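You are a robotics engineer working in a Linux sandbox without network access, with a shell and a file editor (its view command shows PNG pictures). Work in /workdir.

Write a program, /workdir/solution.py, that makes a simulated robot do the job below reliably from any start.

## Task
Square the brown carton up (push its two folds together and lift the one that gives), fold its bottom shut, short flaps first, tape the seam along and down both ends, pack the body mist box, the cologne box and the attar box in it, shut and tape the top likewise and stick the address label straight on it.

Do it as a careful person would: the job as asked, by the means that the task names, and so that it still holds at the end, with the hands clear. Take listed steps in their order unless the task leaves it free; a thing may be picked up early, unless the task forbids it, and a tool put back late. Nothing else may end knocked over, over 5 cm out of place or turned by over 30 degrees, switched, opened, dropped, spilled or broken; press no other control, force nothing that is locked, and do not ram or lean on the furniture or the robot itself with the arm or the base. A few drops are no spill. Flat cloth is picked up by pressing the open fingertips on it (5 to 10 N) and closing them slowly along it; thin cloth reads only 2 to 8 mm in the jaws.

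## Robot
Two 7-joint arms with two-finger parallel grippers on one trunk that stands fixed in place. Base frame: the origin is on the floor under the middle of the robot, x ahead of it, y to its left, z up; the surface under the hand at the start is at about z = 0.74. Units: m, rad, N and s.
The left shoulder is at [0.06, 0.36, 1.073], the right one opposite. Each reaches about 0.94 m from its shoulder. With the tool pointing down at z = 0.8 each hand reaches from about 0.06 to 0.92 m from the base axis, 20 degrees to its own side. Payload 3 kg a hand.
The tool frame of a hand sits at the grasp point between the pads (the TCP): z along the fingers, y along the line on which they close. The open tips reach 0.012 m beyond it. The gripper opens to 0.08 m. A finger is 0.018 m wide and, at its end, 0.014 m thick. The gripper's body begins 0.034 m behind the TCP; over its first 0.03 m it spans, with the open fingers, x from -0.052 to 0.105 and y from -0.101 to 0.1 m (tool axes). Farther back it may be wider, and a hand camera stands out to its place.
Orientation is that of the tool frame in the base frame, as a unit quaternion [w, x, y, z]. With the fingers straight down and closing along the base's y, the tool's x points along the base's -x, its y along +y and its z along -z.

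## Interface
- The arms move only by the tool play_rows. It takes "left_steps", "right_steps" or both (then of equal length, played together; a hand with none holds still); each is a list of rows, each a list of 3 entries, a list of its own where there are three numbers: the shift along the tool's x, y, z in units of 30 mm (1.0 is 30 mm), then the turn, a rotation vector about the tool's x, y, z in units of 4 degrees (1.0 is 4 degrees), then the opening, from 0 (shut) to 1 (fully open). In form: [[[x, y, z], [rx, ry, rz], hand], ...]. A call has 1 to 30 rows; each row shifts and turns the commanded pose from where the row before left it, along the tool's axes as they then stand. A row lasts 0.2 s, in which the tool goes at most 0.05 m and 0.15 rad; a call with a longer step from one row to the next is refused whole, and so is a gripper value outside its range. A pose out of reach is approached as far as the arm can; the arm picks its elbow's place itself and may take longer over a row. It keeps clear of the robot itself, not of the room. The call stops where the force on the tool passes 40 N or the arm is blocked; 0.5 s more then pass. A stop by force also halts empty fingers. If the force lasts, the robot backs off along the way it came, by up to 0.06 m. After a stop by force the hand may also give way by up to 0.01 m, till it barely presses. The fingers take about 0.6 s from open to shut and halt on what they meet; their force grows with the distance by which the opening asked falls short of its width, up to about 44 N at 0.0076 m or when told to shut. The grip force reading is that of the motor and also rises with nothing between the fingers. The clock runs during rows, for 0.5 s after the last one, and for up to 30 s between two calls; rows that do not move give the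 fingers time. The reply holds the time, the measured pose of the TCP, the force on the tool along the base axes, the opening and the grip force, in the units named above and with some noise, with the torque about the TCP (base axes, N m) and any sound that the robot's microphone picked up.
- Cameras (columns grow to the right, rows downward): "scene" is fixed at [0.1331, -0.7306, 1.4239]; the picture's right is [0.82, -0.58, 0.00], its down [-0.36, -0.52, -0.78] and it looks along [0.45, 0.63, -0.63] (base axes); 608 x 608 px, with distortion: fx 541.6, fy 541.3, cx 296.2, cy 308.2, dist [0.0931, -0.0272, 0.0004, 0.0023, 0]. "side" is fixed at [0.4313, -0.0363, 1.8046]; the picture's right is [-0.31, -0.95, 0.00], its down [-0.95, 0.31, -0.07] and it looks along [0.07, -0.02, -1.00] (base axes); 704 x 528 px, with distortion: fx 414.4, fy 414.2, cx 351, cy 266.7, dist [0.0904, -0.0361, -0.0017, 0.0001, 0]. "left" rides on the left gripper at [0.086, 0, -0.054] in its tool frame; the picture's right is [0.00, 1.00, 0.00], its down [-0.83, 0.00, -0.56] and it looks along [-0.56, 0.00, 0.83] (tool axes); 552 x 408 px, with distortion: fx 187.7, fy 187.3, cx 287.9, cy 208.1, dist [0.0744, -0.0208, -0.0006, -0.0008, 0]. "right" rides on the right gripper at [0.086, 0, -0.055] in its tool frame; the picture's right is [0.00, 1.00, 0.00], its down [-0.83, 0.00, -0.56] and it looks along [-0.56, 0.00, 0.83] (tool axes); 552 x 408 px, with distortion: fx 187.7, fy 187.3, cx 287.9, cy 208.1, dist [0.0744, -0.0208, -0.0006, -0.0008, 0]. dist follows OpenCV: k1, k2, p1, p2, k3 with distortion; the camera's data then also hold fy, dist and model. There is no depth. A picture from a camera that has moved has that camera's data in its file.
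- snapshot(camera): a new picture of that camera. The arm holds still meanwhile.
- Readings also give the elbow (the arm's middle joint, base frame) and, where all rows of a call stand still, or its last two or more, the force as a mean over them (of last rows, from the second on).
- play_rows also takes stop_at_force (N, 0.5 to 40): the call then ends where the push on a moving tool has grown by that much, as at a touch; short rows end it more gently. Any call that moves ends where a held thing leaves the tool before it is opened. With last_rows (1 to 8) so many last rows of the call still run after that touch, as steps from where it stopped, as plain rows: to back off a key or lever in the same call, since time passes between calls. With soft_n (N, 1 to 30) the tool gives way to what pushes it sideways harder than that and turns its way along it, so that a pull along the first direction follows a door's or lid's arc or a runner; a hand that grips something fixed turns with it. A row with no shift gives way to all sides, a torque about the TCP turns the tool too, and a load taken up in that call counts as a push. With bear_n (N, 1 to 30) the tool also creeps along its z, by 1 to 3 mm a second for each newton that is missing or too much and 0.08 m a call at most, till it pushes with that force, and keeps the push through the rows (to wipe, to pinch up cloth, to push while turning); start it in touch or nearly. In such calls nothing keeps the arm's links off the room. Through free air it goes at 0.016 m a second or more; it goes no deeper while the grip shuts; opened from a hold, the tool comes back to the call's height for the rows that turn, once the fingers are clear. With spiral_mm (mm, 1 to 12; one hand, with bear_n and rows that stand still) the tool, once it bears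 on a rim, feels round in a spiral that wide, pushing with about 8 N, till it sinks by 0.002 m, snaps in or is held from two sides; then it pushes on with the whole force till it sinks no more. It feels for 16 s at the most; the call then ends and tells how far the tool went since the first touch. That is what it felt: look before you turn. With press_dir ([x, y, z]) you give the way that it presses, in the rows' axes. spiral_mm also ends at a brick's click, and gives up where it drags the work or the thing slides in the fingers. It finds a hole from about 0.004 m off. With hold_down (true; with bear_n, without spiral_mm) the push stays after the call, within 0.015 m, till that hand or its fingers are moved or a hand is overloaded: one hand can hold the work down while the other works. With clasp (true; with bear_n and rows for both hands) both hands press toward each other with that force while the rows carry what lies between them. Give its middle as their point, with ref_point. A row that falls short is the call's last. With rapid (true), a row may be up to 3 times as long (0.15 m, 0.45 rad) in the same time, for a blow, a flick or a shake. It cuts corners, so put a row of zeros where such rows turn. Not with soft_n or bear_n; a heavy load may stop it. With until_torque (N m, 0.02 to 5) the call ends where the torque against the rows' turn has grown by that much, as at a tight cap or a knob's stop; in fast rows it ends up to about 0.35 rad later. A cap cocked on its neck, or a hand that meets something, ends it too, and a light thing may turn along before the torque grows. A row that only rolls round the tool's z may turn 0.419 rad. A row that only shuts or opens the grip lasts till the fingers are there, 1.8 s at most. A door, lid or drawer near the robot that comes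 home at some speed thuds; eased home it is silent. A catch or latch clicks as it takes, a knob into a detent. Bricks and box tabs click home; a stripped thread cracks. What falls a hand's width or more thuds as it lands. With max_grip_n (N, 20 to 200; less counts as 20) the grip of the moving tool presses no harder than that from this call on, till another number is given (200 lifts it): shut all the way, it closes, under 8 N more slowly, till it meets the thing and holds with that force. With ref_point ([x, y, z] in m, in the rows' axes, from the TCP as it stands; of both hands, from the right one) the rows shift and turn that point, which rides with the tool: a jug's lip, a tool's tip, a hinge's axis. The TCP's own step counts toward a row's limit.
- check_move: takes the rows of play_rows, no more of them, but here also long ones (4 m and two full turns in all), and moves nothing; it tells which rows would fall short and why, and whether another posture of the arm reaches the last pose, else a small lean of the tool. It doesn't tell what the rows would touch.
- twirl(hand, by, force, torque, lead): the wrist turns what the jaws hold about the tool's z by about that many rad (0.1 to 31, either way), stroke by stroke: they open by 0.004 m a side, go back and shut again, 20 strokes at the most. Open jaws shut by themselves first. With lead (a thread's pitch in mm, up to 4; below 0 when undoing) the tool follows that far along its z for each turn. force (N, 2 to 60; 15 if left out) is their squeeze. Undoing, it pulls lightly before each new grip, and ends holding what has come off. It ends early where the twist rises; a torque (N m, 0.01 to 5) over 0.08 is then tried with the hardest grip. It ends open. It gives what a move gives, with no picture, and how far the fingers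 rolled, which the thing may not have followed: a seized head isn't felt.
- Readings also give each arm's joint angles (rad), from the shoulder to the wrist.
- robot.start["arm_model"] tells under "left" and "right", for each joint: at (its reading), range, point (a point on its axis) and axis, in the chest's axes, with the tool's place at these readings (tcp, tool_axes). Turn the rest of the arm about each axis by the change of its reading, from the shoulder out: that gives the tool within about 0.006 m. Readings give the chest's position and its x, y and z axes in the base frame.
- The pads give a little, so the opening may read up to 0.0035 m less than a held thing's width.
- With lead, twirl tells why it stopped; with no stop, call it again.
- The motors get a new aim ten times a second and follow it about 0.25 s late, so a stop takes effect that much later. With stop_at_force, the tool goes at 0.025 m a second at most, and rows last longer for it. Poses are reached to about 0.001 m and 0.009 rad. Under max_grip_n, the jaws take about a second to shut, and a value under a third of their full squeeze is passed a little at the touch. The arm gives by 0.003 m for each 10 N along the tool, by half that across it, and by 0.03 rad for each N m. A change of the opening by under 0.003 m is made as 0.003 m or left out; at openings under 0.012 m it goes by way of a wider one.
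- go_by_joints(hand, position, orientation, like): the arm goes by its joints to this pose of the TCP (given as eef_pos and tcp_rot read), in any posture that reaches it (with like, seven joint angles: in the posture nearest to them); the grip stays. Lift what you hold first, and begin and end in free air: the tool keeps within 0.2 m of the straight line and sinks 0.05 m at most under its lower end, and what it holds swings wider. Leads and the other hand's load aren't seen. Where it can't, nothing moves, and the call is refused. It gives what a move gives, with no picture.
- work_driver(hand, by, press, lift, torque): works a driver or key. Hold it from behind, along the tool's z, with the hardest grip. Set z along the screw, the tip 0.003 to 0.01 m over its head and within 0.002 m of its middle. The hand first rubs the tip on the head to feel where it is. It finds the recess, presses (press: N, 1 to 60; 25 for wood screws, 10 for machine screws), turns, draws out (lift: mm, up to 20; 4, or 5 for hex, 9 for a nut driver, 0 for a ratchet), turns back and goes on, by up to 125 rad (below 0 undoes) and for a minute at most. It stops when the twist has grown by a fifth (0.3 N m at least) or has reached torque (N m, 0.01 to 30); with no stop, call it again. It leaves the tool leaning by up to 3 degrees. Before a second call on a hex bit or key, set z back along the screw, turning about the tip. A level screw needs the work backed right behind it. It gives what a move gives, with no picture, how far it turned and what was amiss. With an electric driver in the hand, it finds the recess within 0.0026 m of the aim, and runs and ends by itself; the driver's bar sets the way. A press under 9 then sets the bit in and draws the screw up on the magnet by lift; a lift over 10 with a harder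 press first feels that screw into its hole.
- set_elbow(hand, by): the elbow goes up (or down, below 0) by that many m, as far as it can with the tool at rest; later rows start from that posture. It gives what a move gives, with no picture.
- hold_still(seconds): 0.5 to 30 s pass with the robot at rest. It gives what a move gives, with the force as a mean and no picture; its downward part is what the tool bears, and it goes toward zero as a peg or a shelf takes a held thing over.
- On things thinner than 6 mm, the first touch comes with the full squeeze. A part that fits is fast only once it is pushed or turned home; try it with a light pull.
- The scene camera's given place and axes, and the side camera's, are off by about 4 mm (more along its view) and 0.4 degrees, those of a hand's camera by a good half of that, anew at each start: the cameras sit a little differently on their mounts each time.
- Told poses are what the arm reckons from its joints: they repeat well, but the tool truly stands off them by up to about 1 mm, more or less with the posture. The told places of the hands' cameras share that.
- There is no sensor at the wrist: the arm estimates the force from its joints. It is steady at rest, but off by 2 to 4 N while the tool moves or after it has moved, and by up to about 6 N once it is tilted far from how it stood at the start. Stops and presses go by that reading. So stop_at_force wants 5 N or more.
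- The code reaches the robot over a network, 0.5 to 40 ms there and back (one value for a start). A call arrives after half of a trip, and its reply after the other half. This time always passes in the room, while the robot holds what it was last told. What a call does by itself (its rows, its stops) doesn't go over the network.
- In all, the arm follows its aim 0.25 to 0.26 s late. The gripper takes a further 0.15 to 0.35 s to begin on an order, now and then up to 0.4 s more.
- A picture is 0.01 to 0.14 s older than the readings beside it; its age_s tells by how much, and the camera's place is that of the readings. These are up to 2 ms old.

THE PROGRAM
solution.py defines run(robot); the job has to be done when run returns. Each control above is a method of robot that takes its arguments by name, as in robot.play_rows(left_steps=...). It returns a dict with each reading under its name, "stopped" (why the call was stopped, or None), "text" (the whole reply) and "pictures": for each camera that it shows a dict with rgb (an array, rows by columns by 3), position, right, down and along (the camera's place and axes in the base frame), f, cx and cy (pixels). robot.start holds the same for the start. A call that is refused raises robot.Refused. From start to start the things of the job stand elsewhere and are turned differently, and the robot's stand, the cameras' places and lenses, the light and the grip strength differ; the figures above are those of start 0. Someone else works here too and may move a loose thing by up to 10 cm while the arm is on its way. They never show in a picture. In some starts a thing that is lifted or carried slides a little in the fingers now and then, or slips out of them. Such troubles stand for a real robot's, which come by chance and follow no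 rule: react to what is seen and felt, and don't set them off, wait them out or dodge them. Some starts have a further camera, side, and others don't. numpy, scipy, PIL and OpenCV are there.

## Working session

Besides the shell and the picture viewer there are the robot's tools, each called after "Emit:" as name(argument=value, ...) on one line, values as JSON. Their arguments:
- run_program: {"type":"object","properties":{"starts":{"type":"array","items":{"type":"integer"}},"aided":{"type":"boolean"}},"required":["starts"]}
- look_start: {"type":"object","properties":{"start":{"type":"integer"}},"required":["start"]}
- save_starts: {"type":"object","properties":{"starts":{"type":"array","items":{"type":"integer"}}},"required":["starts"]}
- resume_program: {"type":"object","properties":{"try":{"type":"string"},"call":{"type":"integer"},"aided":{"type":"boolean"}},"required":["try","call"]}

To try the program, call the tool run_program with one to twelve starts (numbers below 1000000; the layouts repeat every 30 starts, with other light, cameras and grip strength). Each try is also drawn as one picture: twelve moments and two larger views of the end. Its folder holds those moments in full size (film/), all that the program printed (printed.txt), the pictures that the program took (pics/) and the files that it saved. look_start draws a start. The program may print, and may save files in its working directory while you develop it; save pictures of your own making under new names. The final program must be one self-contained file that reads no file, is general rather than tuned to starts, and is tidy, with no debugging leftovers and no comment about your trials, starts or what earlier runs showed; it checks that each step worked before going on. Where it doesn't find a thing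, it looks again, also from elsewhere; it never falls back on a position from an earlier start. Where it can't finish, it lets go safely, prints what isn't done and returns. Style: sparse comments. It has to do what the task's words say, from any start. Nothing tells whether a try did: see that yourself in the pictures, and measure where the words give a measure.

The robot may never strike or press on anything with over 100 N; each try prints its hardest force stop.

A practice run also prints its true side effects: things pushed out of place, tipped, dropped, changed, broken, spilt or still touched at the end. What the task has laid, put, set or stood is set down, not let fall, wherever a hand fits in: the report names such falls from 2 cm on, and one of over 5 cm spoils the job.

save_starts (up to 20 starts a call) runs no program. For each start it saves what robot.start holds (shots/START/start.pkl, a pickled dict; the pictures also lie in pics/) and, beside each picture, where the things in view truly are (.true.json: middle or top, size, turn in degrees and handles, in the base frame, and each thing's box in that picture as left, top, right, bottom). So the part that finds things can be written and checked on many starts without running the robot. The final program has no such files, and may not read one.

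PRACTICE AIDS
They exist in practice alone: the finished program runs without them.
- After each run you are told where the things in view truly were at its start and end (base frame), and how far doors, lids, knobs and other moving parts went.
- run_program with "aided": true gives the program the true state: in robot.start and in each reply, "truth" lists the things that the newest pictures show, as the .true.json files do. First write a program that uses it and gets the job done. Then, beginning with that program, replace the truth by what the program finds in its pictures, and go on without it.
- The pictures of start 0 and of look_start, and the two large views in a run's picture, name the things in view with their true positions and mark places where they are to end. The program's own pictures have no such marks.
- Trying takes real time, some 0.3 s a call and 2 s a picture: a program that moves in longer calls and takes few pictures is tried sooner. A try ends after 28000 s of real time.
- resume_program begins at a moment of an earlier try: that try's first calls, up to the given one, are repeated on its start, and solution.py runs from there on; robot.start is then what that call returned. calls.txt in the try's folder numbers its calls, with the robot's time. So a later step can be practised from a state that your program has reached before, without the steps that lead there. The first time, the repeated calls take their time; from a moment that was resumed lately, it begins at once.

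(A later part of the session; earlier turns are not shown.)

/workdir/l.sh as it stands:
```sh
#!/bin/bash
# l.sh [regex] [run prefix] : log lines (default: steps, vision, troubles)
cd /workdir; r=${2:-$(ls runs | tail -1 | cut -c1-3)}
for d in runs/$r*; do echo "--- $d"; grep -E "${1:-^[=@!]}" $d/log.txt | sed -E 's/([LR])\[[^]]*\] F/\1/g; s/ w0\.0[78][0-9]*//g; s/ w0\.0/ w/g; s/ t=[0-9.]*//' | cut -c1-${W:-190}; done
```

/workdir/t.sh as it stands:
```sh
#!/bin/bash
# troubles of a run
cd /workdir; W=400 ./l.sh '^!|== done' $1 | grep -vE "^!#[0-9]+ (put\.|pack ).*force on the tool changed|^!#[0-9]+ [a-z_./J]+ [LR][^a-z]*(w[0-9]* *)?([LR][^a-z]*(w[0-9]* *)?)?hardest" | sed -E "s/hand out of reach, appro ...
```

Emit:
run_program(starts=[90,91,92,93,94,95,96,97,98,99], aided=true)

```text
start 90: the program ran to its end; ended at 979 s after 545 calls; force stops 0; side effects: cologne box was let fall 2 cm into its place; picture: runs/072_start90/film.png
truly, at the start (base frame, m): brown carton middle [0.498, -0.147, 0.742], turned -76.0 degrees; body mist box middle [0.406, 0.089, 0.758], turned -33.0 degrees; brown carton inside top [0.455, -0.158, 0.813], turned -76.0 degrees; cologne box middle [0.665, 0.143, 0.758], turned -73.0 degrees; attar box middle [0.525, 0.048, 0.758], turned 152.0 degrees; address label middle [0.636, -0.085, 0.815], turned -77.0 degrees; brown carton back top flap middle [0.616, -0.262, 0.751], turned to 0.0 degrees (shut 90.0, open 0.0); brown carton back wall middle [0.533, -0.283, 0.751], turned to 178.0 degrees (shut 90.0, open 0.0); brown carton right top flap middle [0.62, -0.292, 0.744], turned to -0.0 degrees (shut 90.0, open 0.0); brown carton right wall middle [0.54, -0.312, 0.744], turned to 2.0 degrees (shut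 90.0, open 0.0); brown carton back bottom flap middle [0.449, -0.304, 0.751], turned to 0.0 degrees (shut 90.0, open 0.0); brown carton right bottom flap middle [0.46, -0.332, 0.744], turned to -0.0 degrees (shut 90.0, open 0.0); brown carton front top flap middle [0.582, -0.126, 0.742], turned to 0.0 degrees (shut 90.0, open 0.0); label feeder middle [0.678, -0.076, 0.777], turned -77.0 degrees; red tape gun middle [0.469, -0.477, 0.769], turned 13.0 degrees; brown carton left top flap middle [0.571, -0.098, 0.748], turned to 0.0 degrees (shut 90.0, open 0.0)
truly, at the end (base frame, m): brown carton middle [0.509, 0.031, 0.792], turned -176.0 degrees; body mist box middle [0.451, 0.105, 0.765], turned -178.0 degrees; brown carton inside top [0.504, 0.102, 0.748], turned -176.0 degrees; cologne box middle [0.561, 0.108, 0.765], turned 8.0 degrees; attar box middle [0.504, 0.117, 0.761], turned 3.0 degrees; address label middle [0.508, 0.07, 0.845], turned -88.0 degrees; brown carton back top flap middle [0.502, 0.139, 0.843], turned to 90.3 degrees (shut 90.0, open 0.0); brown carton back wall middle [0.499, 0.174, 0.792], turned to 90.1 degrees (shut 90.0, open 0.0); brown carton right top flap middle [0.438, 0.098, 0.839], turned to 90.0 degrees (shut 90.0, open 0.0); brown carton left top flap middle [0.57, 0.107, 0.839], turned to 89.9 degrees (shut 90.0, open 0.0); red tape gun middle [0.474, -0.476, 0.769], turned 13.0 degrees; brown carton front top flap middle [0.507, 0.066, 0.843], turned to 90.3 degrees (shut 90.0, open 0.0); brown carton right wall middle [0.403, 0.095, 0.792], turned to 89.9 degrees (shut 90.0, open 0.0); brown carton left wall middle [0.606, 0.11, 0.792], turned to 89.9 degrees (shut 90.0, open 0.0); brown carton back bottom flap middle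 [0.502, 0.139, 0.742], turned to 90.0 degrees (shut 90.0, open 0.0); brown carton left bottom flap middle [0.57, 0.107, 0.745], turned to 89.7 degrees (shut 90.0, open 0.0)
truly, parts that move: brown carton back top flap turns from 90 (shut) to 0 (open) degrees: 0 at the start, -79.3 to 90.3 on the way, 90.3 at the end; brown carton back wall turns from 90 (shut) to 0 (open) degrees: 178 at the start, 45 to 178 on the way, 90.1 at the end; brown carton right top flap turns from 90 (shut) to 0 (open) degrees: -0 at the start, -97.5 to 140.6 on the way, 90 at the end; brown carton right wall turns from 90 (shut) to 0 (open) degrees: 2 at the start, 2 to 135 on the way, 89.9 at the end; brown carton back bottom flap turns from 90 (shut) to 0 (open) degrees: 0 at the start, 0 to 90.4 on the way, 90 at the end; brown carton right bottom flap turns from 90 (shut) to 0 (open) degrees: -0 at the start, -0 to 153.7 on the way, 89.7 at the end; brown carton front top flap turns from 90 (shut) to 0 (open) degrees: 0 at the start, -78.6 to 90.4 on the way, 90.3 at the end; brown carton left top flap turns from 90 (shut) to 0 (open) degrees: 0 at the start, -96.5 to 140.7 on the way, 89.9 at the end

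start 91: the program ran to its end; ended at 1020 s after 556 calls; force stops 0; side effects: none; picture: runs/072_start91/film.png
truly, at the start (base frame, m): brown carton middle [0.414, -0.254, 0.742], turned -35.0 degrees; body mist box middle [0.376, -0.015, 0.758], turned 167.0 degrees; brown carton inside top [0.388, -0.29, 0.813], turned -35.0 degrees; cologne box middle [0.503, -0.007, 0.758], turned 86.0 degrees; attar box middle [0.362, 0.161, 0.758], turned 63.0 degrees; address label middle [0.623, 0.015, 0.815], turned -113.0 degrees; brown carton back wall middle [0.529, -0.333, 0.751], turned to 178.0 degrees (shut 90.0, open 0.0); brown carton back bottom flap middle [0.479, -0.404, 0.751], turned to 0.0 degrees (shut 90.0, open 0.0); brown carton back top flap middle [0.578, -0.262, 0.751], turned to 0.0 degrees (shut 90.0, open 0.0); brown carton front bottom flap middle [0.364, -0.325, 0.742], turned to 0.0 degrees (shut 90.0, open 0.0); brown carton left wall middle [0.389, -0.237, 0.748], turned to 2.0 degrees (shut 90.0, open 0.0); brown carton front top flap middle [0.463, -0.183, 0.742], turned to 0.0 degrees (shut 90.0, open 0.0); brown carton left bottom flap middle [0.342, -0.304, 0.748], turned to 0.0 degrees (shut 90.0, open 0.0); brown carton left top flap middle [0.436, -0.169, 0.748], turned to 0.0 degrees (shut 90.0, open 0.0); label feeder middle [0.662, -0.003, 0.777], turned -113.0 degrees; red tape gun middle [0.593, -0.63, 0.769], turned -15.0 degrees
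truly, at the end (base frame, m): brown carton middle [0.5, 0.089, 0.792], turned 179.0 degrees; body mist box middle [0.447, 0.168, 0.765], turned 175.0 degrees; cologne box middle [0.561, 0.162, 0.765], turned -177.0 degrees; address label middle [0.5, 0.128, 0.845], turned -92.0 degrees; brown carton back top flap middle [0.502, 0.197, 0.843], turned to 90.3 degrees (shut 90.0, open 0.0); brown carton right top flap middle [0.435, 0.162, 0.839], turned to 90.0 degrees (shut 90.0, open 0.0); brown carton back wall middle [0.503, 0.232, 0.792], turned to 90.1 degrees (shut 90.0, open 0.0); brown carton left top flap middle [0.567, 0.159, 0.839], turned to 90.0 degrees (shut 90.0, open 0.0); brown carton front top flap middle [0.501, 0.124, 0.843], turned to 90.3 degrees (shut 90.0, open 0.0); brown carton right wall middle [0.399, 0.163, 0.792], turned to 89.9 degrees (shut 90.0, open 0.0); brown carton left wall middle [0.603, 0.159, 0.792], turned to 89.9 degrees (shut 90.0, open 0.0); brown carton back bottom flap middle [0.502, 0.197, 0.742], turned to 90.0 degrees (shut 90.0, open 0.0); brown carton left bottom flap middle [0.567, 0.159, 0.745], turned to 89.7 degrees (shut 90.0, open 0.0); brown carton front bottom flap middle [0.501, 0.124, 0.742], turned to 90.0 degrees (shut 90.0, open 0.0)
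truly, parts that move: brown carton back wall turns from 90 (shut) to 0 (open) degrees: 178 at the start, 45 to 178 on the way, 90.1 at the end; brown carton back bottom flap turns from 90 (shut) to 0 (open) degrees: 0 at the start, -0.2 to 90.4 on the way, 90 at the end; brown carton back top flap turns from 90 (shut) to 0 (open) degrees: 0 at the start, -77.4 to 90.3 on the way, 90.3 at the end; brown carton front bottom flap turns from 90 (shut) to 0 (open) degrees: 0 at the start, -0.4 to 90.4 on the way, 90 at the end; brown carton left wall turns from 90 (shut) to 0 (open) degrees: 2 at the start, 2 to 135 on the way, 89.9 at the end; brown carton front top flap turns from 90 (shut) to 0 (open) degrees: 0 at the start, -79.4 to 90.3 on the way, 90.3 at the end; brown carton left bottom flap turns from 90 (shut) to 0 (open) degrees: 0 at the start, 0 to 154.9 on the way, 89.7 at the end; brown carton left top flap turns from 90 (shut) to 0 (open) degrees: 0 at the start, -97.2 to 140.8 on the way, 90 at the end

start 92: the program ran to its end; ended at 980 s after 527 calls; force stops 0; side effects: body mist box was let fall 2 cm into its place; cologne box was let fall 2 cm into its place; attar box was let fall 2 cm into its place; picture: runs/072_start92/film.png
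truly, at the start (base frame, m): brown carton middle [0.418, -0.192, 0.742], turned -108.0 degrees; body mist box middle [0.279, 0.058, 0.758], turned -126.0 degrees; brown carton inside top [0.376, -0.178, 0.813], turned -108.0 degrees; cologne box middle [0.482, 0.129, 0.758], turned -32.0 degrees; attar box middle [0.58, 0.123, 0.758], turned 5.0 degrees; address label middle [0.588, -0.01, 0.815], turned -90.0 degrees; carton leaflet middle [0.839, -0.33, 0.873], turned -90.0 degrees; brown carton front top flap middle [0.5, -0.219, 0.742], turned to 0.0 degrees (shut 90.0, open 0.0); brown carton left top flap middle [0.506, -0.189, 0.748], turned to 0.0 degrees (shut 90.0, open 0.0); brown carton back top flap middle [0.458, -0.352, 0.751], turned to 0.0 degrees (shut 90.0, open 0.0); label feeder middle [0.631, -0.01, 0.777], turned -90.0 degrees; brown carton right top flap middle [0.445, -0.379, 0.744], turned to -0.0 degrees (shut 90.0, open 0.0); brown carton left wall middle [0.427, -0.163, 0.748], turned to 2.0 degrees (shut 90.0, open 0.0); brown carton back wall middle [0.375, -0.325, 0.751], turned to 178.0 degrees (shut 90.0, open 0.0); brown carton right wall middle [0.366, -0.354, 0.744], turned to 2.0 degrees (shut 90.0, open 0.0); red tape gun middle [0.454, -0.556, 0.769], turned 10.0 degrees
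truly, at the end (base frame, m): brown carton middle [0.463, 0.033, 0.792], turned -163.0 degrees; body mist box middle [0.388, 0.089, 0.765], turned -165.0 degrees; brown carton inside top [0.442, 0.101, 0.748], turned -163.0 degrees; cologne box middle [0.494, 0.122, 0.765], turned -158.0 degrees; attar box middle [0.439, 0.11, 0.761], turned 18.0 degrees; address label middle [0.453, 0.07, 0.845], turned -73.0 degrees; brown carton back top flap middle [0.431, 0.136, 0.843], turned to 90.3 degrees (shut 90.0, open 0.0); brown carton left top flap middle [0.505, 0.121, 0.839], turned to 89.9 degrees (shut 90.0, open 0.0); brown carton back wall middle [0.42, 0.17, 0.792], turned to 90.1 degrees (shut 90.0, open 0.0); brown carton front top flap middle [0.453, 0.067, 0.843], turned to 90.2 degrees (shut 90.0, open 0.0); brown carton left wall middle [0.539, 0.132, 0.792], turned to 89.9 degrees (shut 90.0, open 0.0); brown carton right top flap middle [0.379, 0.081, 0.839], turned to 89.9 degrees (shut 90.0, open 0.0); red tape gun middle [0.464, -0.557, 0.769], turned 8.0 degrees; brown carton back bottom flap middle [0.431, 0.136, 0.742], turned to 90.0 degrees (shut 90.0, open 0.0); brown carton left bottom flap middle [0.505, 0.121, 0.745], turned to 89.7 degrees (shut 90.0, open 0.0); brown carton right wall middle [0.345, 0.071, 0.792], turned to 89.9 degrees (shut 90.0, open 0.0)
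truly, parts that move: brown carton front top flap turns from 90 (shut) to 0 (open) degrees: 0 at the start, -79.3 to 90.3 on the way, 90.2 at the end; brown carton left top flap turns from 90 (shut) to 0 (open) degrees: 0 at the start, -97.6 to 140.7 on the way, 89.9 at the end; brown carton back top flap turns from 90 (shut) to 0 (open) degrees: 0 at the start, -78.5 to 90.4 on the way, 90.3 at the end; brown carton right top flap turns from 90 (shut) to 0 (open) degrees: -0 at the start, -98.6 to 140.7 on the way, 89.9 at the end; brown carton left wall turns from 90 (shut) to 0 (open) degrees: 2 at the start, 2 to 135 on the way, 89.9 at the end; brown carton back wall turns from 90 (shut) to 0 (open) degrees: 178 at the start, 45 to 178 on the way, 90.1 at the end; brown carton right wall turns from 90 (shut) to 0 (open) degrees: 2 at the start, 2 to 135 on the way, 89.9 at the end; brown carton back bottom flap turns from 90 (shut) to 0 (open) degrees: 0 at the start, 0 to 90.3 on the way, 90 at the end

start 93: the program ran to its end; ended at 972 s after 529 calls; force stops 0; side effects: body mist box was let fall 2 cm into its place; picture: runs/072_start93/film.png
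truly, at the start (base frame, m): brown carton middle [0.395, -0.14, 0.742], turned -90.0 degrees; body mist box middle [0.294, 0.041, 0.758], turned -79.0 degrees; brown carton inside top [0.35, -0.14, 0.813], turned -90.0 degrees; cologne box middle [0.56, 0.113, 0.758], turned 125.0 degrees; attar box middle [0.416, 0.213, 0.758], turned -43.0 degrees; address label middle [0.588, -0.01, 0.815], turned -90.0 degrees; brown carton back top flap middle [0.481, -0.28, 0.751], turned to 0.0 degrees (shut 90.0, open 0.0); brown carton front top flap middle [0.481, -0.14, 0.742], turned to 0.0 degrees (shut 90.0, open 0.0); brown carton left top flap middle [0.477, -0.11, 0.748], turned to 0.0 degrees (shut 90.0, open 0.0); brown carton right top flap middle [0.477, -0.31, 0.744], turned to -0.0 degrees (shut 90.0, open 0.0); brown carton back wall middle [0.395, -0.28, 0.751], turned to 178.0 degrees (shut 90.0, open 0.0); brown carton left wall middle [0.395, -0.11, 0.748], turned to 2.0 degrees (shut 90.0, open 0.0); brown carton right wall middle [0.395, -0.31, 0.744], turned to 2.0 degrees (shut 90.0, open 0.0); label feeder middle [0.631, -0.01, 0.777], turned -90.0 degrees; brown carton back bottom flap middle [0.309, -0.28, 0.751], turned to 0.0 degrees (shut 90.0, open 0.0); brown carton left bottom flap middle [0.313, -0.11, 0.748], turned to 0.0 degrees (shut 90.0, open 0.0)
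truly, at the end (base frame, m): brown carton middle [0.461, 0.033, 0.792], turned -163.0 degrees; body mist box middle [0.387, 0.094, 0.765], turned -164.0 degrees; brown carton inside top [0.441, 0.101, 0.748], turned -163.0 degrees; cologne box middle [0.493, 0.12, 0.765], turned -158.0 degrees; attar box middle [0.435, 0.113, 0.761], turned -164.0 degrees; address label middle [0.45, 0.071, 0.845], turned -73.0 degrees; brown carton back top flap middle [0.43, 0.136, 0.843], turned to 90.3 degrees (shut 90.0, open 0.0); brown carton left top flap middle [0.504, 0.121, 0.839], turned to 89.9 degrees (shut 90.0, open 0.0); brown carton back wall middle [0.42, 0.17, 0.792], turned to 90.1 degrees (shut 90.0, open 0.0); brown carton front top flap middle [0.451, 0.067, 0.843], turned to 90.3 degrees (shut 90.0, open 0.0); brown carton left wall middle [0.538, 0.131, 0.792], turned to 89.9 degrees (shut 90.0, open 0.0); brown carton right top flap middle [0.377, 0.083, 0.839], turned to 89.9 degrees (shut 90.0, open 0.0); red tape gun middle [0.459, -0.554, 0.769], turned 10.0 degrees; brown carton back bottom flap middle [0.43, 0.136, 0.742], turned to 90.0 degrees (shut 90.0, open 0.0); brown carton left bottom flap middle [0.504, 0.121, 0.745], turned to 89.7 degrees (shut 90.0, open 0.0); brown carton right wall middle [0.343, 0.073, 0.792], turned to 89.9 degrees (shut 90.0, open 0.0)
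truly, parts that move: brown carton back top flap turns from 90 (shut) to 0 (open) degrees: 0 at the start, -79.9 to 90.4 on the way, 90.3 at the end; brown carton front top flap turns from 90 (shut) to 0 (open) degrees: 0 at the start, -78.3 to 90.3 on the way, 90.3 at the end; brown carton left top flap turns from 90 (shut) to 0 (open) degrees: 0 at the start, -97.4 to 140.7 on the way, 89.9 at the end; brown carton right top flap turns from 90 (shut) to 0 (open) degrees: -0 at the start, -98.7 to 140.7 on the way, 89.9 at the end; brown carton back wall turns from 90 (shut) to 0 (open) degrees: 178 at the start, 45 to 178 on the way, 90.1 at the end; brown carton left wall turns from 90 (shut) to 0 (open) degrees: 2 at the start, 2 to 135 on the way, 89.9 at the end; brown carton right wall turns from 90 (shut) to 0 (open) degrees: 2 at the start, 2 to 135 on the way, 89.9 at the end; brown carton back bottom flap turns from 90 (shut) to 0 (open) degrees: 0 at the start, -1.4 to 90.3 on the way, 90 at the end

start 94: the program ran to its end; ended at 1009 s after 570 calls; force stops 0; side effects: none; picture: runs/072_start94/film.png
truly, at the start (base frame, m): brown carton middle [0.492, -0.206, 0.742], turned -82.0 degrees; body mist box middle [0.388, 0.175, 0.758], turned -53.0 degrees; brown carton inside top [0.448, -0.212, 0.813], turned -82.0 degrees; cologne box middle [0.43, 0.029, 0.758], turned 114.0 degrees; attar box middle [0.596, 0.15, 0.758], turned -88.0 degrees; address label middle [0.607, 0.028, 0.815], turned -112.0 degrees; brown carton left top flap middle [0.57, -0.165, 0.748], turned to 0.0 degrees (shut 90.0, open 0.0); brown carton left wall middle [0.488, -0.176, 0.748], turned to 2.0 degrees (shut 90.0, open 0.0);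 brown carton front top flap middle [0.578, -0.195, 0.742], turned to 0.0 degrees (shut 90.0, open 0.0); brown carton back top flap middle [0.596, -0.333, 0.751], turned to 0.0 degrees (shut 90.0, open 0.0); brown carton back wall middle [0.511, -0.345, 0.751], turned to 178.0 degrees (shut 90.0, open 0.0); brown carton left bottom flap middle [0.406, -0.188, 0.748], turned to 0.0 degrees (shut 90.0, open 0.0); brown carton front bottom flap middle [0.406, -0.218, 0.742], turned to 0.0 degrees (shut 90.0, open 0.0); brown carton right top flap middle [0.597, -0.364, 0.744], turned to -0.0 degrees (shut 90.0, open 0.0); brown carton right wall middle [0.515, -0.375, 0.744], turned to 2.0 degrees (shut 90.0, open 0.0); brown carton back bottom flap middle [0.425, -0.357, 0.751], turned to 0.0 degrees (shut 90.0, open 0.0)
truly, at the end (base frame, m): brown carton middle [0.49, 0.109, 0.792], turned 179.0 degrees; body mist box middle [0.436, 0.187, 0.765], turned 177.0 degrees; cologne box middle [0.545, 0.181, 0.765], turned 4.0 degrees; attar box middle [0.49, 0.189, 0.761], turned 179.0 degrees; address label middle [0.49, 0.15, 0.845], turned -92.0 degrees; brown carton back top flap middle [0.491, 0.217, 0.843], turned to 90.3 degrees (shut 90.0, open 0.0); brown carton right top flap middle [0.425, 0.181, 0.839], turned to 90.0 degrees (shut 90.0, open 0.0); brown carton left top flap middle [0.557, 0.18, 0.839], turned to 90.0 degrees (shut 90.0, open 0.0); brown carton front top flap middle [0.49, 0.144, 0.843], turned to 90.3 degrees (shut 90.0, open 0.0); brown carton back wall middle [0.492, 0.252, 0.792], turned to 90.1 degrees (shut 90.0, open 0.0); brown carton right wall middle [0.389, 0.182, 0.792], turned to 89.9 degrees (shut 90.0, open 0.0); brown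 carton left wall middle [0.593, 0.179, 0.792], turned to 89.9 degrees (shut 90.0, open 0.0); brown carton back bottom flap middle [0.491, 0.217, 0.742], turned to 90.0 degrees (shut 90.0, open 0.0); brown carton left bottom flap middle [0.557, 0.18, 0.745], turned to 89.7 degrees (shut 90.0, open 0.0); brown carton front bottom flap middle [0.49, 0.144, 0.742], turned to 90.0 degrees (shut 90.0, open 0.0); red tape gun middle [0.628, -0.579, 0.769], turned 19.0 degrees
truly, parts that move: brown carton left top flap turns from 90 (shut) to 0 (open) degrees: 0 at the start, -96.4 to 140.8 on the way, 90 at the end; brown carton left wall turns from 90 (shut) to 0 (open) degrees: 2 at the start, 2 to 135 on the way, 89.9 at the end; brown carton front top flap turns from 90 (shut) to 0 (open) degrees: 0 at the start, -77.7 to 90.4 on the way, 90.3 at the end; brown carton back top flap turns from 90 (shut) to 0 (open) degrees: 0 at the start, -79.8 to 90.3 on the way, 90.3 at the end; brown carton back wall turns from 90 (shut) to 0 (open) degrees: 178 at the start, 45 to 178 on the way, 90.1 at the end; brown carton left bottom flap turns from 90 (shut) to 0 (open) degrees: 0 at the start, 0 to 155 on the way, 89.7 at the end; brown carton front bottom flap turns from 90 (shut) to 0 (open) degrees: 0 at the start, -0.4 to 90.4 on the way, 90 at the end; brown carton right top flap turns from 90 (shut) to 0 (open) degrees: -0 at the start, -98 to 140.6 on the way, 90 at the end

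start 95: the program ran to its end; ended at 992 s after 550 calls; force stops 0; side effects: cologne box was let fall 2 cm into its place; picture: runs/072_start95/film.png
truly, at the start (base frame, m): brown carton middle [0.41, -0.047, 0.742], turned -93.0 degrees; body mist box middle [0.335, 0.321, 0.758], turned 100.0 degrees; brown carton inside top [0.366, -0.045, 0.813], turned -93.0 degrees; cologne box middle [0.381, 0.169, 0.758], turned 66.0 degrees; attar box middle [0.605, 0.269, 0.758], turned -42.0 degrees; address label middle [0.557, 0.061, 0.815], turned -76.0 degrees; brown carton left top flap middle [0.494, -0.021, 0.748], turned to 0.0 degrees (shut 90.0, open 0.0); brown carton front top flap middle [0.496, -0.051, 0.742], turned to 0.0 degrees (shut 90.0, open 0.0); brown carton left wall middle [0.412, -0.017, 0.748], turned to 2.0 degrees (shut 90.0, open 0.0); brown carton back top flap middle [0.49, -0.191, 0.751], turned to 0.0 degrees (shut 90.0, open 0.0); brown carton back wall middle [0.404, -0.186, 0.751], turned to 178.0 degrees (shut 90.0, open 0.0); brown carton right top flap middle [0.484, -0.22, 0.744], turned to -0.0 degrees (shut 90.0, open 0.0); label feeder middle [0.599, 0.072, 0.777], turned -76.0 degrees; brown carton left bottom flap middle [0.329, -0.013, 0.748], turned to 0.0 degrees (shut 90.0, open 0.0); brown carton right wall middle [0.402, -0.217, 0.744], turned to 2.0 degrees (shut 90.0, open 0.0); brown carton front bottom flap middle [0.324, -0.043, 0.742], turned to 0.0 degrees (shut 90.0, open 0.0)
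truly, at the end (base frame, m): brown carton middle [0.443, 0.138, 0.792], turned -177.0 degrees; body mist box middle [0.383, 0.218, 0.765], turned 0.0 degrees; brown carton inside top [0.439, 0.21, 0.748], turned -177.0 degrees; cologne box middle [0.495, 0.221, 0.765], turned -173.0 degrees; address label middle [0.442, 0.181, 0.845], turned -87.0 degrees; brown carton back top flap middle [0.437, 0.246, 0.843], turned to 90.3 degrees (shut 90.0, open 0.0); brown carton left top flap middle [0.505, 0.214, 0.839], turned to 89.9 degrees (shut 90.0, open 0.0); brown carton front top flap middle [0.441, 0.174, 0.843], turned to 90.3 degrees (shut 90.0, open 0.0); brown carton right top flap middle [0.373, 0.206, 0.839], turned to 89.9 degrees (shut 90.0, open 0.0); brown carton back wall middle [0.435, 0.282, 0.792], turned to 90.0 degrees (shut 90.0, open 0.0); brown carton left wall middle [0.54, 0.216, 0.792], turned to 90.0 degrees (shut 90.0, open 0.0); red tape gun middle [0.524, -0.441, 0.769], turned 1.0 degrees; brown carton right wall middle [0.337, 0.204, 0.792], turned to 90.0 degrees (shut 90.0, open 0.0); brown carton back bottom flap middle [0.437, 0.246, 0.742], turned to 90.0 degrees (shut 90.0, open 0.0); brown carton left bottom flap middle [0.505, 0.214, 0.745], turned to 89.7 degrees (shut 90.0, open 0.0); brown carton front bottom flap middle [0.441, 0.174, 0.742], turned to 90.0 degrees (shut 90.0, open 0.0)
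truly, parts that move: brown carton left top flap turns from 90 (shut) to 0 (open) degrees: 0 at the start, -98 to 140.7 on the way, 89.9 at the end; brown carton front top flap turns from 90 (shut) to 0 (open) degrees: 0 at the start, -77.5 to 90.4 on the way, 90.3 at the end; brown carton left wall turns from 90 (shut) to 0 (open) degrees: 2 at the start, 2 to 135 on the way, 90 at the end; brown carton back top flap turns from 90 (shut) to 0 (open) degrees: 0 at the start, -79.5 to 90.3 on the way, 90.3 at the end; brown carton back wall turns from 90 (shut) to 0 (open) degrees: 178 at the start, 45 to 178 on the way, 90 at the end; brown carton right top flap turns from 90 (shut) to 0 (open) degrees: -0 at the start, -98.3 to 139.9 on the way, 89.9 at the end; brown carton left bottom flap turns from 90 (shut) to 0 (open) degrees: 0 at the start, 0 to 156.1 on the way, 89.7 at the end; brown carton right wall turns from 90 (shut) to 0 (open) degrees: 2 at the start, 2 to 135 on the way, 90 at the end

start 96: the program ran to its end; ended at 940 s after 525 calls; force stops 0; side effects: none; picture: runs/072_start96/film.png
truly, at the start (base frame, m): brown carton middle [0.495, -0.24, 0.742], turned -90.0 degrees; body mist box middle [0.556, -0.054, 0.758], turned -161.0 degrees; brown carton inside top [0.45, -0.24, 0.813], turned -90.0 degrees; cologne box middle [0.635, 0.081, 0.758], turned -140.0 degrees; attar box middle [0.374, 0.044, 0.758], turned -153.0 degrees; address label middle [0.688, -0.11, 0.815], turned -90.0 degrees; brown carton back bottom flap middle [0.409, -0.38, 0.751], turned to 0.0 degrees (shut 90.0, open 0.0); brown carton back wall middle [0.495, -0.38, 0.751], turned to 178.0 degrees (shut 90.0, open 0.0); brown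 carton right bottom flap middle [0.413, -0.41, 0.744], turned to -0.0 degrees (shut 90.0, open 0.0); brown carton right wall middle [0.495, -0.41, 0.744], turned to 2.0 degrees (shut 90.0, open 0.0); brown carton front bottom flap middle [0.409, -0.24, 0.742], turned to 0.0 degrees (shut 90.0, open 0.0); brown carton left bottom flap middle [0.413, -0.21, 0.748], turned to 0.0 degrees (shut 90.0, open 0.0); brown carton left wall middle [0.495, -0.21, 0.748], turned to 2.0 degrees (shut 90.0, open 0.0); brown carton back top flap middle [0.581, -0.38, 0.751], turned to 0.0 degrees (shut 90.0, open 0.0); brown carton right top flap middle [0.577, -0.41, 0.744], turned to -0.0 degrees (shut 90.0, open 0.0); brown carton front top flap middle [0.581, -0.24, 0.742], turned to 0.0 degrees (shut 90.0, open 0.0)
truly, at the end (base frame, m): brown carton middle [0.554, -0.019, 0.792], turned 176.0 degrees; body mist box middle [0.507, 0.062, 0.765], turned -6.0 degrees; brown carton inside top [0.559, 0.052, 0.748], turned 176.0 degrees; cologne box middle [0.616, 0.053, 0.765], turned -179.0 degrees; attar box middle [0.561, 0.066, 0.761], turned 177.0 degrees; address label middle [0.557, 0.021, 0.845], turned -96.0 degrees; brown carton back top flap middle [0.562, 0.088, 0.843], turned to 90.3 degrees (shut 90.0, open 0.0); brown carton right top flap middle [0.493, 0.057, 0.839], turned to 90.0 degrees (shut 90.0, open 0.0); brown carton back wall middle [0.565, 0.124, 0.792], turned to 89.9 degrees (shut 90.0, open 0.0); brown carton right wall middle [0.458, 0.06, 0.792], turned to 90.1 degrees (shut 90.0, open 0.0); brown carton left top flap middle [0.625, 0.048, 0.839], turned to 90.0 degrees (shut 90.0, open 0.0); brown carton front top flap middle [0.557, 0.016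, 0.843], turned to 90.3 degrees (shut 90.0, open 0.0); brown carton back bottom flap middle [0.562, 0.088, 0.742], turned to 90.0 degrees (shut 90.0, open 0.0)
truly, parts that move: brown carton back bottom flap turns from 90 (shut) to 0 (open) degrees: 0 at the start, -1.4 to 90.4 on the way, 90 at the end; brown carton back wall turns from 90 (shut) to 0 (open) degrees: 178 at the start, 45 to 178 on the way, 89.9 at the end; brown carton right bottom flap turns from 90 (shut) to 0 (open) degrees: -0 at the start, -0 to 157.9 on the way, 89.7 at the end; brown carton right wall turns from 90 (shut) to 0 (open) degrees: 2 at the start, 2 to 135 on the way, 90.1 at the end; brown carton front bottom flap turns from 90 (shut) to 0 (open) degrees: 0 at the start, -1.4 to 90.4 on the way, 90 at the end; brown carton left bottom flap turns from 90 (shut) to 0 (open) degrees: 0 at the start, 0 to 152.2 on the way, 89.7 at the end; brown carton left wall turns from 90 (shut) to 0 (open) degrees: 2 at the start, 2 to 135 on the way, 90.1 at the end; brown carton back top flap turns from 90 (shut) to 0 (open) degrees: 0 at the start, -78.7 to 90.4 on the way, 90.3 at the end

start 97: the program ran to its end; ended at 1358 s after 745 calls; force stops 0; side effects: body mist box was let fall 2 cm into its place; attar box was let fall 2 cm into its place; picture: runs/072_start97/film.png
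truly, at the start (base frame, m): body mist box middle [0.273, -0.051, 0.758], turned -86.0 degrees; brown carton inside top [0.331, -0.25, 0.813], turned -66.0 degrees; cologne box middle [0.4, 0.021, 0.758], turned -27.0 degrees; attar box middle [0.437, 0.181, 0.758], turned -83.0 degrees; address label middle [0.6, -0.041, 0.815], turned -88.0 degrees; brown carton back top flap middle [0.507, -0.324, 0.751], turned to 0.0 degrees (shut 90.0, open 0.0); brown carton back wall middle [0.428, -0.359, 0.751], turned to 178.0 degrees (shut 90.0, open 0.0); brown carton right top flap middle [0.516, -0.353, 0.744], turned to -0.0 degrees (shut 90.0, open 0.0); brown carton right wall middle [0.441, -0.387, 0.744], turned to 2.0 degrees (shut 90.0, open 0.0); brown carton front top flap middle [0.45, -0.197, 0.742], turned to 0.0 degrees (shut 90.0, open 0.0); brown carton left top flap middle [0.435, -0.171, 0.748], turned to 0.0 degrees (shut 90.0, open 0.0); brown carton left wall middle [0.359, -0.204, 0.748], turned to 2.0 degrees (shut 90.0, open 0.0); brown carton back bottom flap middle [0.35, -0.395, 0.751], turned to 0.0 degrees (shut 90.0, open 0.0); brown carton right bottom flap middle [0.365, -0.42, 0.744], turned to -0.0 degrees (shut 90.0, open 0.0); brown carton front bottom flap middle [0.293, -0.267, 0.742], turned to 0.0 degrees (shut 90.0, open 0.0); brown carton left bottom flap middle [0.284, -0.238, 0.748], turned to 0.0 degrees (shut 90.0, open 0.0)
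truly, at the end (base frame, m): brown carton middle [0.482, 0.019, 0.792], turned -168.0 degrees; body mist box middle [0.414, 0.083, 0.765], turned 9.0 degrees; brown carton inside top [0.468, 0.089, 0.748], turned -168.0 degrees; cologne box middle [0.523, 0.1, 0.765], turned -164.0 degrees; attar box middle [0.466, 0.095, 0.761], turned 10.0 degrees; address label middle [0.477, 0.057, 0.845], turned -79.0 degrees; brown carton back top flap middle [0.46, 0.125, 0.843], turned to 90.3 degrees (shut 90.0, open 0.0); brown carton left top flap middle [0.532, 0.103, 0.839], turned to 90.0 degrees (shut 90.0, open 0.0); brown carton back wall middle [0.453, 0.16, 0.792], turned to 90.0 degrees (shut 90.0, open 0.0); brown carton right top flap middle [0.403, 0.076, 0.839], turned to 90.0 degrees (shut 90.0, open 0.0); brown carton front top flap middle [0.475, 0.054, 0.843], turned to 90.3 degrees (shut 90.0, open 0.0); brown carton left wall middle [0.567, 0.11, 0.792], turned to 90.0 degrees (shut 90.0, open 0.0); brown carton back bottom flap middle [0.46, 0.125, 0.742], turned to 90.0 degrees (shut 90.0, open 0.0); brown carton right wall middle [0.368, 0.069, 0.792], turned to 90.0 degrees (shut 90.0, open 0.0); brown carton left bottom flap middle [0.532, 0.103, 0.745], turned to 89.7 degrees (shut 90.0, open 0.0)
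truly, parts that move: brown carton back top flap turns from 90 (shut) to 0 (open) degrees: 0 at the start, -79.4 to 90.3 on the way, 90.3 at the end; brown carton back wall turns from 90 (shut) to 0 (open) degrees: 178 at the start, 45 to 178 on the way, 90 at the end; brown carton right top flap turns from 90 (shut) to 0 (open) degrees: -0 at the start, -97.7 to 140.7 on the way, 90 at the end; brown carton right wall turns from 90 (shut) to 0 (open) degrees: 2 at the start, 2 to 135 on the way, 90 at the end; brown carton front top flap turns from 90 (shut) to 0 (open) degrees: 0 at the start, -78.2 to 90.3 on the way, 90.3 at the end; brown carton left top flap turns from 90 (shut) to 0 (open) degrees: 0 at the start, -97.5 to 140.8 on the way, 90 at the end; brown carton left wall turns from 90 (shut) to 0 (open) degrees: 2 at the start, 2 to 135 on the way, 90 at the end; brown carton back bottom flap turns from 90 (shut) to 0 (open) degrees: 0 at the start, -0.1 to 90.4 on the way, 90 at the end

start 98: the program ran to its end; ended at 974 s after 529 calls; force stops 0; side effects: body mist box was let fall 2 cm into its place; attar box was let fall 2 cm into its place; picture: runs/072_start98/film.png
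truly, at the start (base frame, m): brown carton middle [0.495, -0.09, 0.742], turned -90.0 degrees; body mist box middle [0.387, 0.097, 0.758], turned -73.0 degrees; brown carton inside top [0.45, -0.09, 0.813], turned -90.0 degrees; cologne box middle [0.598, 0.15, 0.758], turned 178.0 degrees; attar box middle [0.449, 0.232, 0.758], turned -26.0 degrees; address label middle [0.688, 0.04, 0.815], turned -90.0 degrees; brown carton back wall middle [0.495, -0.23, 0.751], turned to 178.0 degrees (shut 90.0, open 0.0); brown carton left wall middle [0.495, -0.06, 0.748], turned to 2.0 degrees (shut 90.0, open 0.0); brown carton back top flap middle [0.581, -0.23, 0.751], turned to 0.0 degrees (shut 90.0, open 0.0); brown carton left top flap middle [0.577, -0.06, 0.748], turned to 0.0 degrees (shut 90.0, open 0.0); brown carton front top flap middle [0.581, -0.09, 0.742], turned to 0.0 degrees (shut 90.0, open 0.0); brown carton right wall middle [0.495, -0.26, 0.744], turned to 2.0 degrees (shut 90.0, open 0.0); brown carton right top flap middle [0.577, -0.26, 0.744], turned to -0.0 degrees (shut 90.0, open 0.0); brown carton back bottom flap middle [0.409, -0.23, 0.751], turned to 0.0 degrees (shut 90.0, open 0.0); brown carton left bottom flap middle [0.413, -0.06, 0.748], turned to 0.0 degrees (shut 90.0, open 0.0); brown carton front bottom flap middle [0.409, -0.09, 0.742], turned to 0.0 degrees (shut 90.0, open 0.0)
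truly, at the end (base frame, m): brown carton middle [0.484, 0.021, 0.792], turned -165.0 degrees; body mist box middle [0.409, 0.082, 0.765], turned -167.0 degrees; brown carton inside top [0.465, 0.09, 0.748], turned -165.0 degrees; cologne box middle [0.516, 0.106, 0.765], turned 19.0 degrees; attar box middle [0.461, 0.099, 0.761], turned 16.0 degrees; address label middle [0.475, 0.057, 0.845], turned -75.0 degrees; brown carton back top flap middle [0.456, 0.125, 0.843], turned to 90.3 degrees (shut 90.0, open 0.0); brown carton left top flap middle [0.529, 0.108, 0.839], turned to 90.0 degrees (shut 90.0, open 0.0); brown carton back wall middle [0.447, 0.16, 0.792], turned to 90.0 degrees (shut 90.0, open 0.0); brown carton right top flap middle [0.402, 0.073, 0.839], turned to 90.0 degrees (shut 90.0, open 0.0); brown carton front top flap middle [0.475, 0.055, 0.843], turned to 90.3 degrees (shut 90.0, open 0.0); brown carton left wall middle [0.564, 0.117, 0.792], turned to 90.0 degrees (shut 90.0, open 0.0); red tape gun middle [0.564, -0.504, 0.769], turned 9.0 degrees; brown carton back bottom flap middle [0.456, 0.125, 0.742], turned to 90.0 degrees (shut 90.0, open 0.0); brown carton left bottom flap middle [0.529, 0.108, 0.745], turned to 89.7 degrees (shut 90.0, open 0.0); brown carton right wall middle [0.367, 0.064, 0.792], turned to 90.0 degrees (shut 90.0, open 0.0)
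truly, parts that move: brown carton back wall turns from 90 (shut) to 0 (open) degrees: 178 at the start, 45 to 178 on the way, 90 at the end; brown carton left wall turns from 90 (shut) to 0 (open) degrees: 2 at the start, 2 to 135 on the way, 90 at the end; brown carton back top flap turns from 90 (shut) to 0 (open) degrees: 0 at the start, -77.2 to 90.4 on the way, 90.3 at the end; brown carton left top flap turns from 90 (shut) to 0 (open) degrees: 0 at the start, -97.1 to 140.8 on the way, 90 at the end; brown carton front top flap turns from 90 (shut) to 0 (open) degrees: 0 at the start, -79.7 to 90.3 on the way, 90.3 at the end; brown carton right wall turns from 90 (shut) to 0 (open) degrees: 2 at the start, 2 to 135 on the way, 90 at the end; brown carton right top flap turns from 90 (shut) to 0 (open) degrees: -0 at the start, -97.5 to 140.5 on the way, 90 at the end; brown carton back bottom flap turns from 90 (shut) to 0 (open) degrees: 0 at the start, -0.8 to 90.3 on the way, 90 at the end

start 99: the program ran to its end; ended at 972 s after 550 calls; force stops 0; side effects: none; picture: runs/072_start99/film.png
truly, at the start (base frame, m): body mist box middle [0.529, 0.014, 0.758], turned 166.0 degrees; brown carton inside top [0.592, -0.165, 0.813], turned -148.0 degrees; cologne box middle [0.734, 0.094, 0.758], turned -5.0 degrees; attar box middle [0.529, 0.216, 0.758], turned 161.0 degrees; address label middle [0.788, -0.076, 0.815], turned -78.0 degrees; brown carton back bottom flap middle [0.452, -0.205, 0.751], turned to 0.0 degrees (shut 90.0, open 0.0); brown carton back wall middle [0.498, -0.278, 0.751], turned to 178.0 degrees (shut 90.0, open 0.0); brown carton right bottom flap middle [0.429, -0.225, 0.744], turned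 to -0.0 degrees (shut 90.0, open 0.0); brown carton right wall middle [0.473, -0.294, 0.744], turned to 2.0 degrees (shut 90.0, open 0.0); brown carton back top flap middle [0.545, -0.351, 0.751], turned to 0.0 degrees (shut 90.0, open 0.0); brown carton front bottom flap middle [0.57, -0.13, 0.742], turned to 0.0 degrees (shut 90.0, open 0.0); brown carton right top flap middle [0.517, -0.364, 0.744], turned to -0.0 degrees (shut 90.0, open 0.0); brown carton left bottom flap middle [0.598, -0.117, 0.748], turned to 0.0 degrees (shut 90.0, open 0.0); brown carton left wall middle [0.642, -0.187, 0.748], turned to 2.0 degrees (shut 90.0, open 0.0); brown carton front top flap middle [0.663, -0.276, 0.742], turned to 0.0 degrees (shut 90.0, open 0.0); brown carton left top flap middle [0.686, -0.257, 0.748], turned to 0.0 degrees (shut 90.0, open 0.0)
truly, at the end (base frame, m): brown carton middle [0.528, 0.011, 0.792], turned -179.0 degrees; body mist box middle [0.472, 0.088, 0.765], turned -1.0 degrees; brown carton inside top [0.526, 0.082, 0.748], turned -179.0 degrees; cologne box middle [0.582, 0.084, 0.765], turned 6.0 degrees; attar box middle [0.525, 0.092, 0.761], turned -180.0 degrees; address label middle [0.529, 0.048, 0.845], turned -90.0 degrees; brown carton back top flap middle [0.526, 0.119, 0.843], turned to 90.3 degrees (shut 90.0, open 0.0); brown carton back wall middle [0.525, 0.154, 0.792], turned to 90.1 degrees (shut 90.0, open 0.0); brown carton right top flap middle [0.46, 0.081, 0.839], turned to 90.0 degrees (shut 90.0, open 0.0); brown carton left top flap middle [0.593, 0.084, 0.839], turned to 90.0 degrees (shut 90.0, open 0.0); brown carton front top flap middle [0.527, 0.046, 0.843], turned to 90.3 degrees (shut 90.0, open 0.0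); brown carton right wall middle [0.425, 0.08, 0.792], turned to 89.9 degrees (shut 90.0, open 0.0); brown carton back bottom flap middle [0.526, 0.119, 0.742], turned to 90.0 degrees (shut 90.0, open 0.0); brown carton left wall middle [0.628, 0.085, 0.792], turned to 89.9 degrees (shut 90.0, open 0.0); brown carton left bottom flap middle [0.593, 0.084, 0.745], turned to 89.7 degrees (shut 90.0, open 0.0)
truly, parts that move: brown carton back bottom flap turns from 90 (shut) to 0 (open) degrees: 0 at the start, -1.2 to 90.3 on the way, 90 at the end; brown carton back wall turns from 90 (shut) to 0 (open) degrees: 178 at the start, 45 to 178 on the way, 90.1 at the end; brown carton right bottom flap turns from 90 (shut) to 0 (open) degrees: -0 at the start, -0 to 155.5 on the way, 89.7 at the end; brown carton right wall turns from 90 (shut) to 0 (open) degrees: 2 at the start, 2 to 135 on the way, 89.9 at the end; brown carton back top flap turns from 90 (shut) to 0 (open) degrees: 0 at the start, -79.5 to 90.4 on the way, 90.3 at the end; brown carton front bottom flap turns from 90 (shut) to 0 (open) degrees: 0 at the start, -0.9 to 90.4 on the way, 90 at the end; brown carton right top flap turns from 90 (shut) to 0 (open) degrees: -0 at the start, -98.1 to 140.6 on the way, 90 at the end; brown carton left bottom flap turns from 90 (shut) to 0 (open) degrees: 0 at the start, 0 to 153 on the way, 89.7 at the end
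```

```bash
cd /workdir && ./t.sh 072
```

```text
--- runs/072_start90
== done real 1334
--- runs/072_start91
== done real 1401
--- runs/072_start92
== done real 1338
--- runs/072_start93
== done real 1330
--- runs/072_start94
!#73 carry.put L[-1,-1,-1] w115 SLIP | attar =[695,143,758]y-90t0
!FAILED SLIP park put carry reach travel
!#505 go_by_joints REFUSED it found no way there; nothing moved
== done real 1381
--- runs/072_start95
!#276 go_by_joints REFUSED it found no way there; nothing moved
== done real 1343
--- runs/072_start96
== done real 1300
--- runs/072_start97
!#63 carry.put L[-1,2,0] w33 SLIP | attar =[791,194,758]y90t0
!FAILED SLIP park put carry reach
!#168 tape.shut R[0,1,0] w heard: thud SLIPded pose is now the measured one 
!FAILED SLIP shut tape reach travel
!#401 carry.pack L[-1,0,0] w296 SLIP | attar =[759,183,758]y83t0
!FAILED SLIP pack carry reach rise
!#526 tape.shut R[0,4,-1] w heard: thud SLIPded pose is now the measured one 
!FAILED SLIP shut tape reach rise
!#581 fetch_gun.find_lost R[1,1,-2] w219 the force on the tool changed by as much as was asked | gun=[548,-638,769]y15t0
== done real 1798
--- runs/072_start98
== done real 1339
--- runs/072_start99
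== done real 1325
```

```bash
cd /workdir; cat src/[a-w]_*.py > tmp/final.py; wc tmp/final.py; awk 'length>120' tmp/final.py | wc -l; awk 'length>130' tmp/final.py | wc -l; python3 -m pyflakes tmp/final.py 2>&1 | head; which black ruff yapf autopep8; cat src/a_base.py | head -40; python3 - <<'E'
import re,ast
s=open('tmp/final.py').read(); t=ast.parse(s)
names=[n.name for n in ast.walk(t) if isinstance(n,(ast.FunctionDef,ast.ClassDef))]+[x.id for n in t.body if isinstance(n,ast.Assign) for tt in n.targets for x in ast.walk(tt) if isinstance(x,ast.Name)]+[a.asname or a.name for n in t.body if isinstance(n,(ast.Import,ast.ImportFrom)) for a in n.names]
print([n for n in names if len(re.findall(r'\b'+n+r'\b',s))<2])
E
```

```text
 1896 11537 96238 tmp/final.py
57
11
python3.13: No module named pyflakes
import contextlib
import functools
import itertools
import math

import cv2
import numpy as np
from scipy import ndimage, optimize
from scipy.spatial.transform import Rotation

L, R = HANDS = "left", "right"
SIDE = {L: 1, R: -1}
X, Y, Z = np.eye(3)
rad, deg = math.radians, math.degrees


class Failed(Exception):
    pass


# ---------------------------------------------------------------- geometry

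def sin(degrees):
    return math.sin(rad(degrees))


def cos(degrees):
    return math.cos(rad(degrees))


def vec(*a):
    return np.array(a, float)


def unit(v):
    v = np.asarray(v, float)
    return v / np.linalg.norm(v)


def wrap(a, period=360.0):
['run', 'optimize']which: no black in (/usr/local/sbin:/usr/local/bin:/usr/sbin:/usr/bin:/sbin:/bin)
which: no ruff in (/usr/local/sbin:/usr/local/bin:/usr/sbin:/usr/bin:/sbin:/bin)
which: no yapf in (/usr/local/sbin:/usr/local/bin:/usr/sbin:/usr/bin:/sbin:/bin)
which: no autopep8 in (/usr/local/sbin:/usr/local/bin:/usr/sbin:/usr/bin:/sbin:/bin)
```

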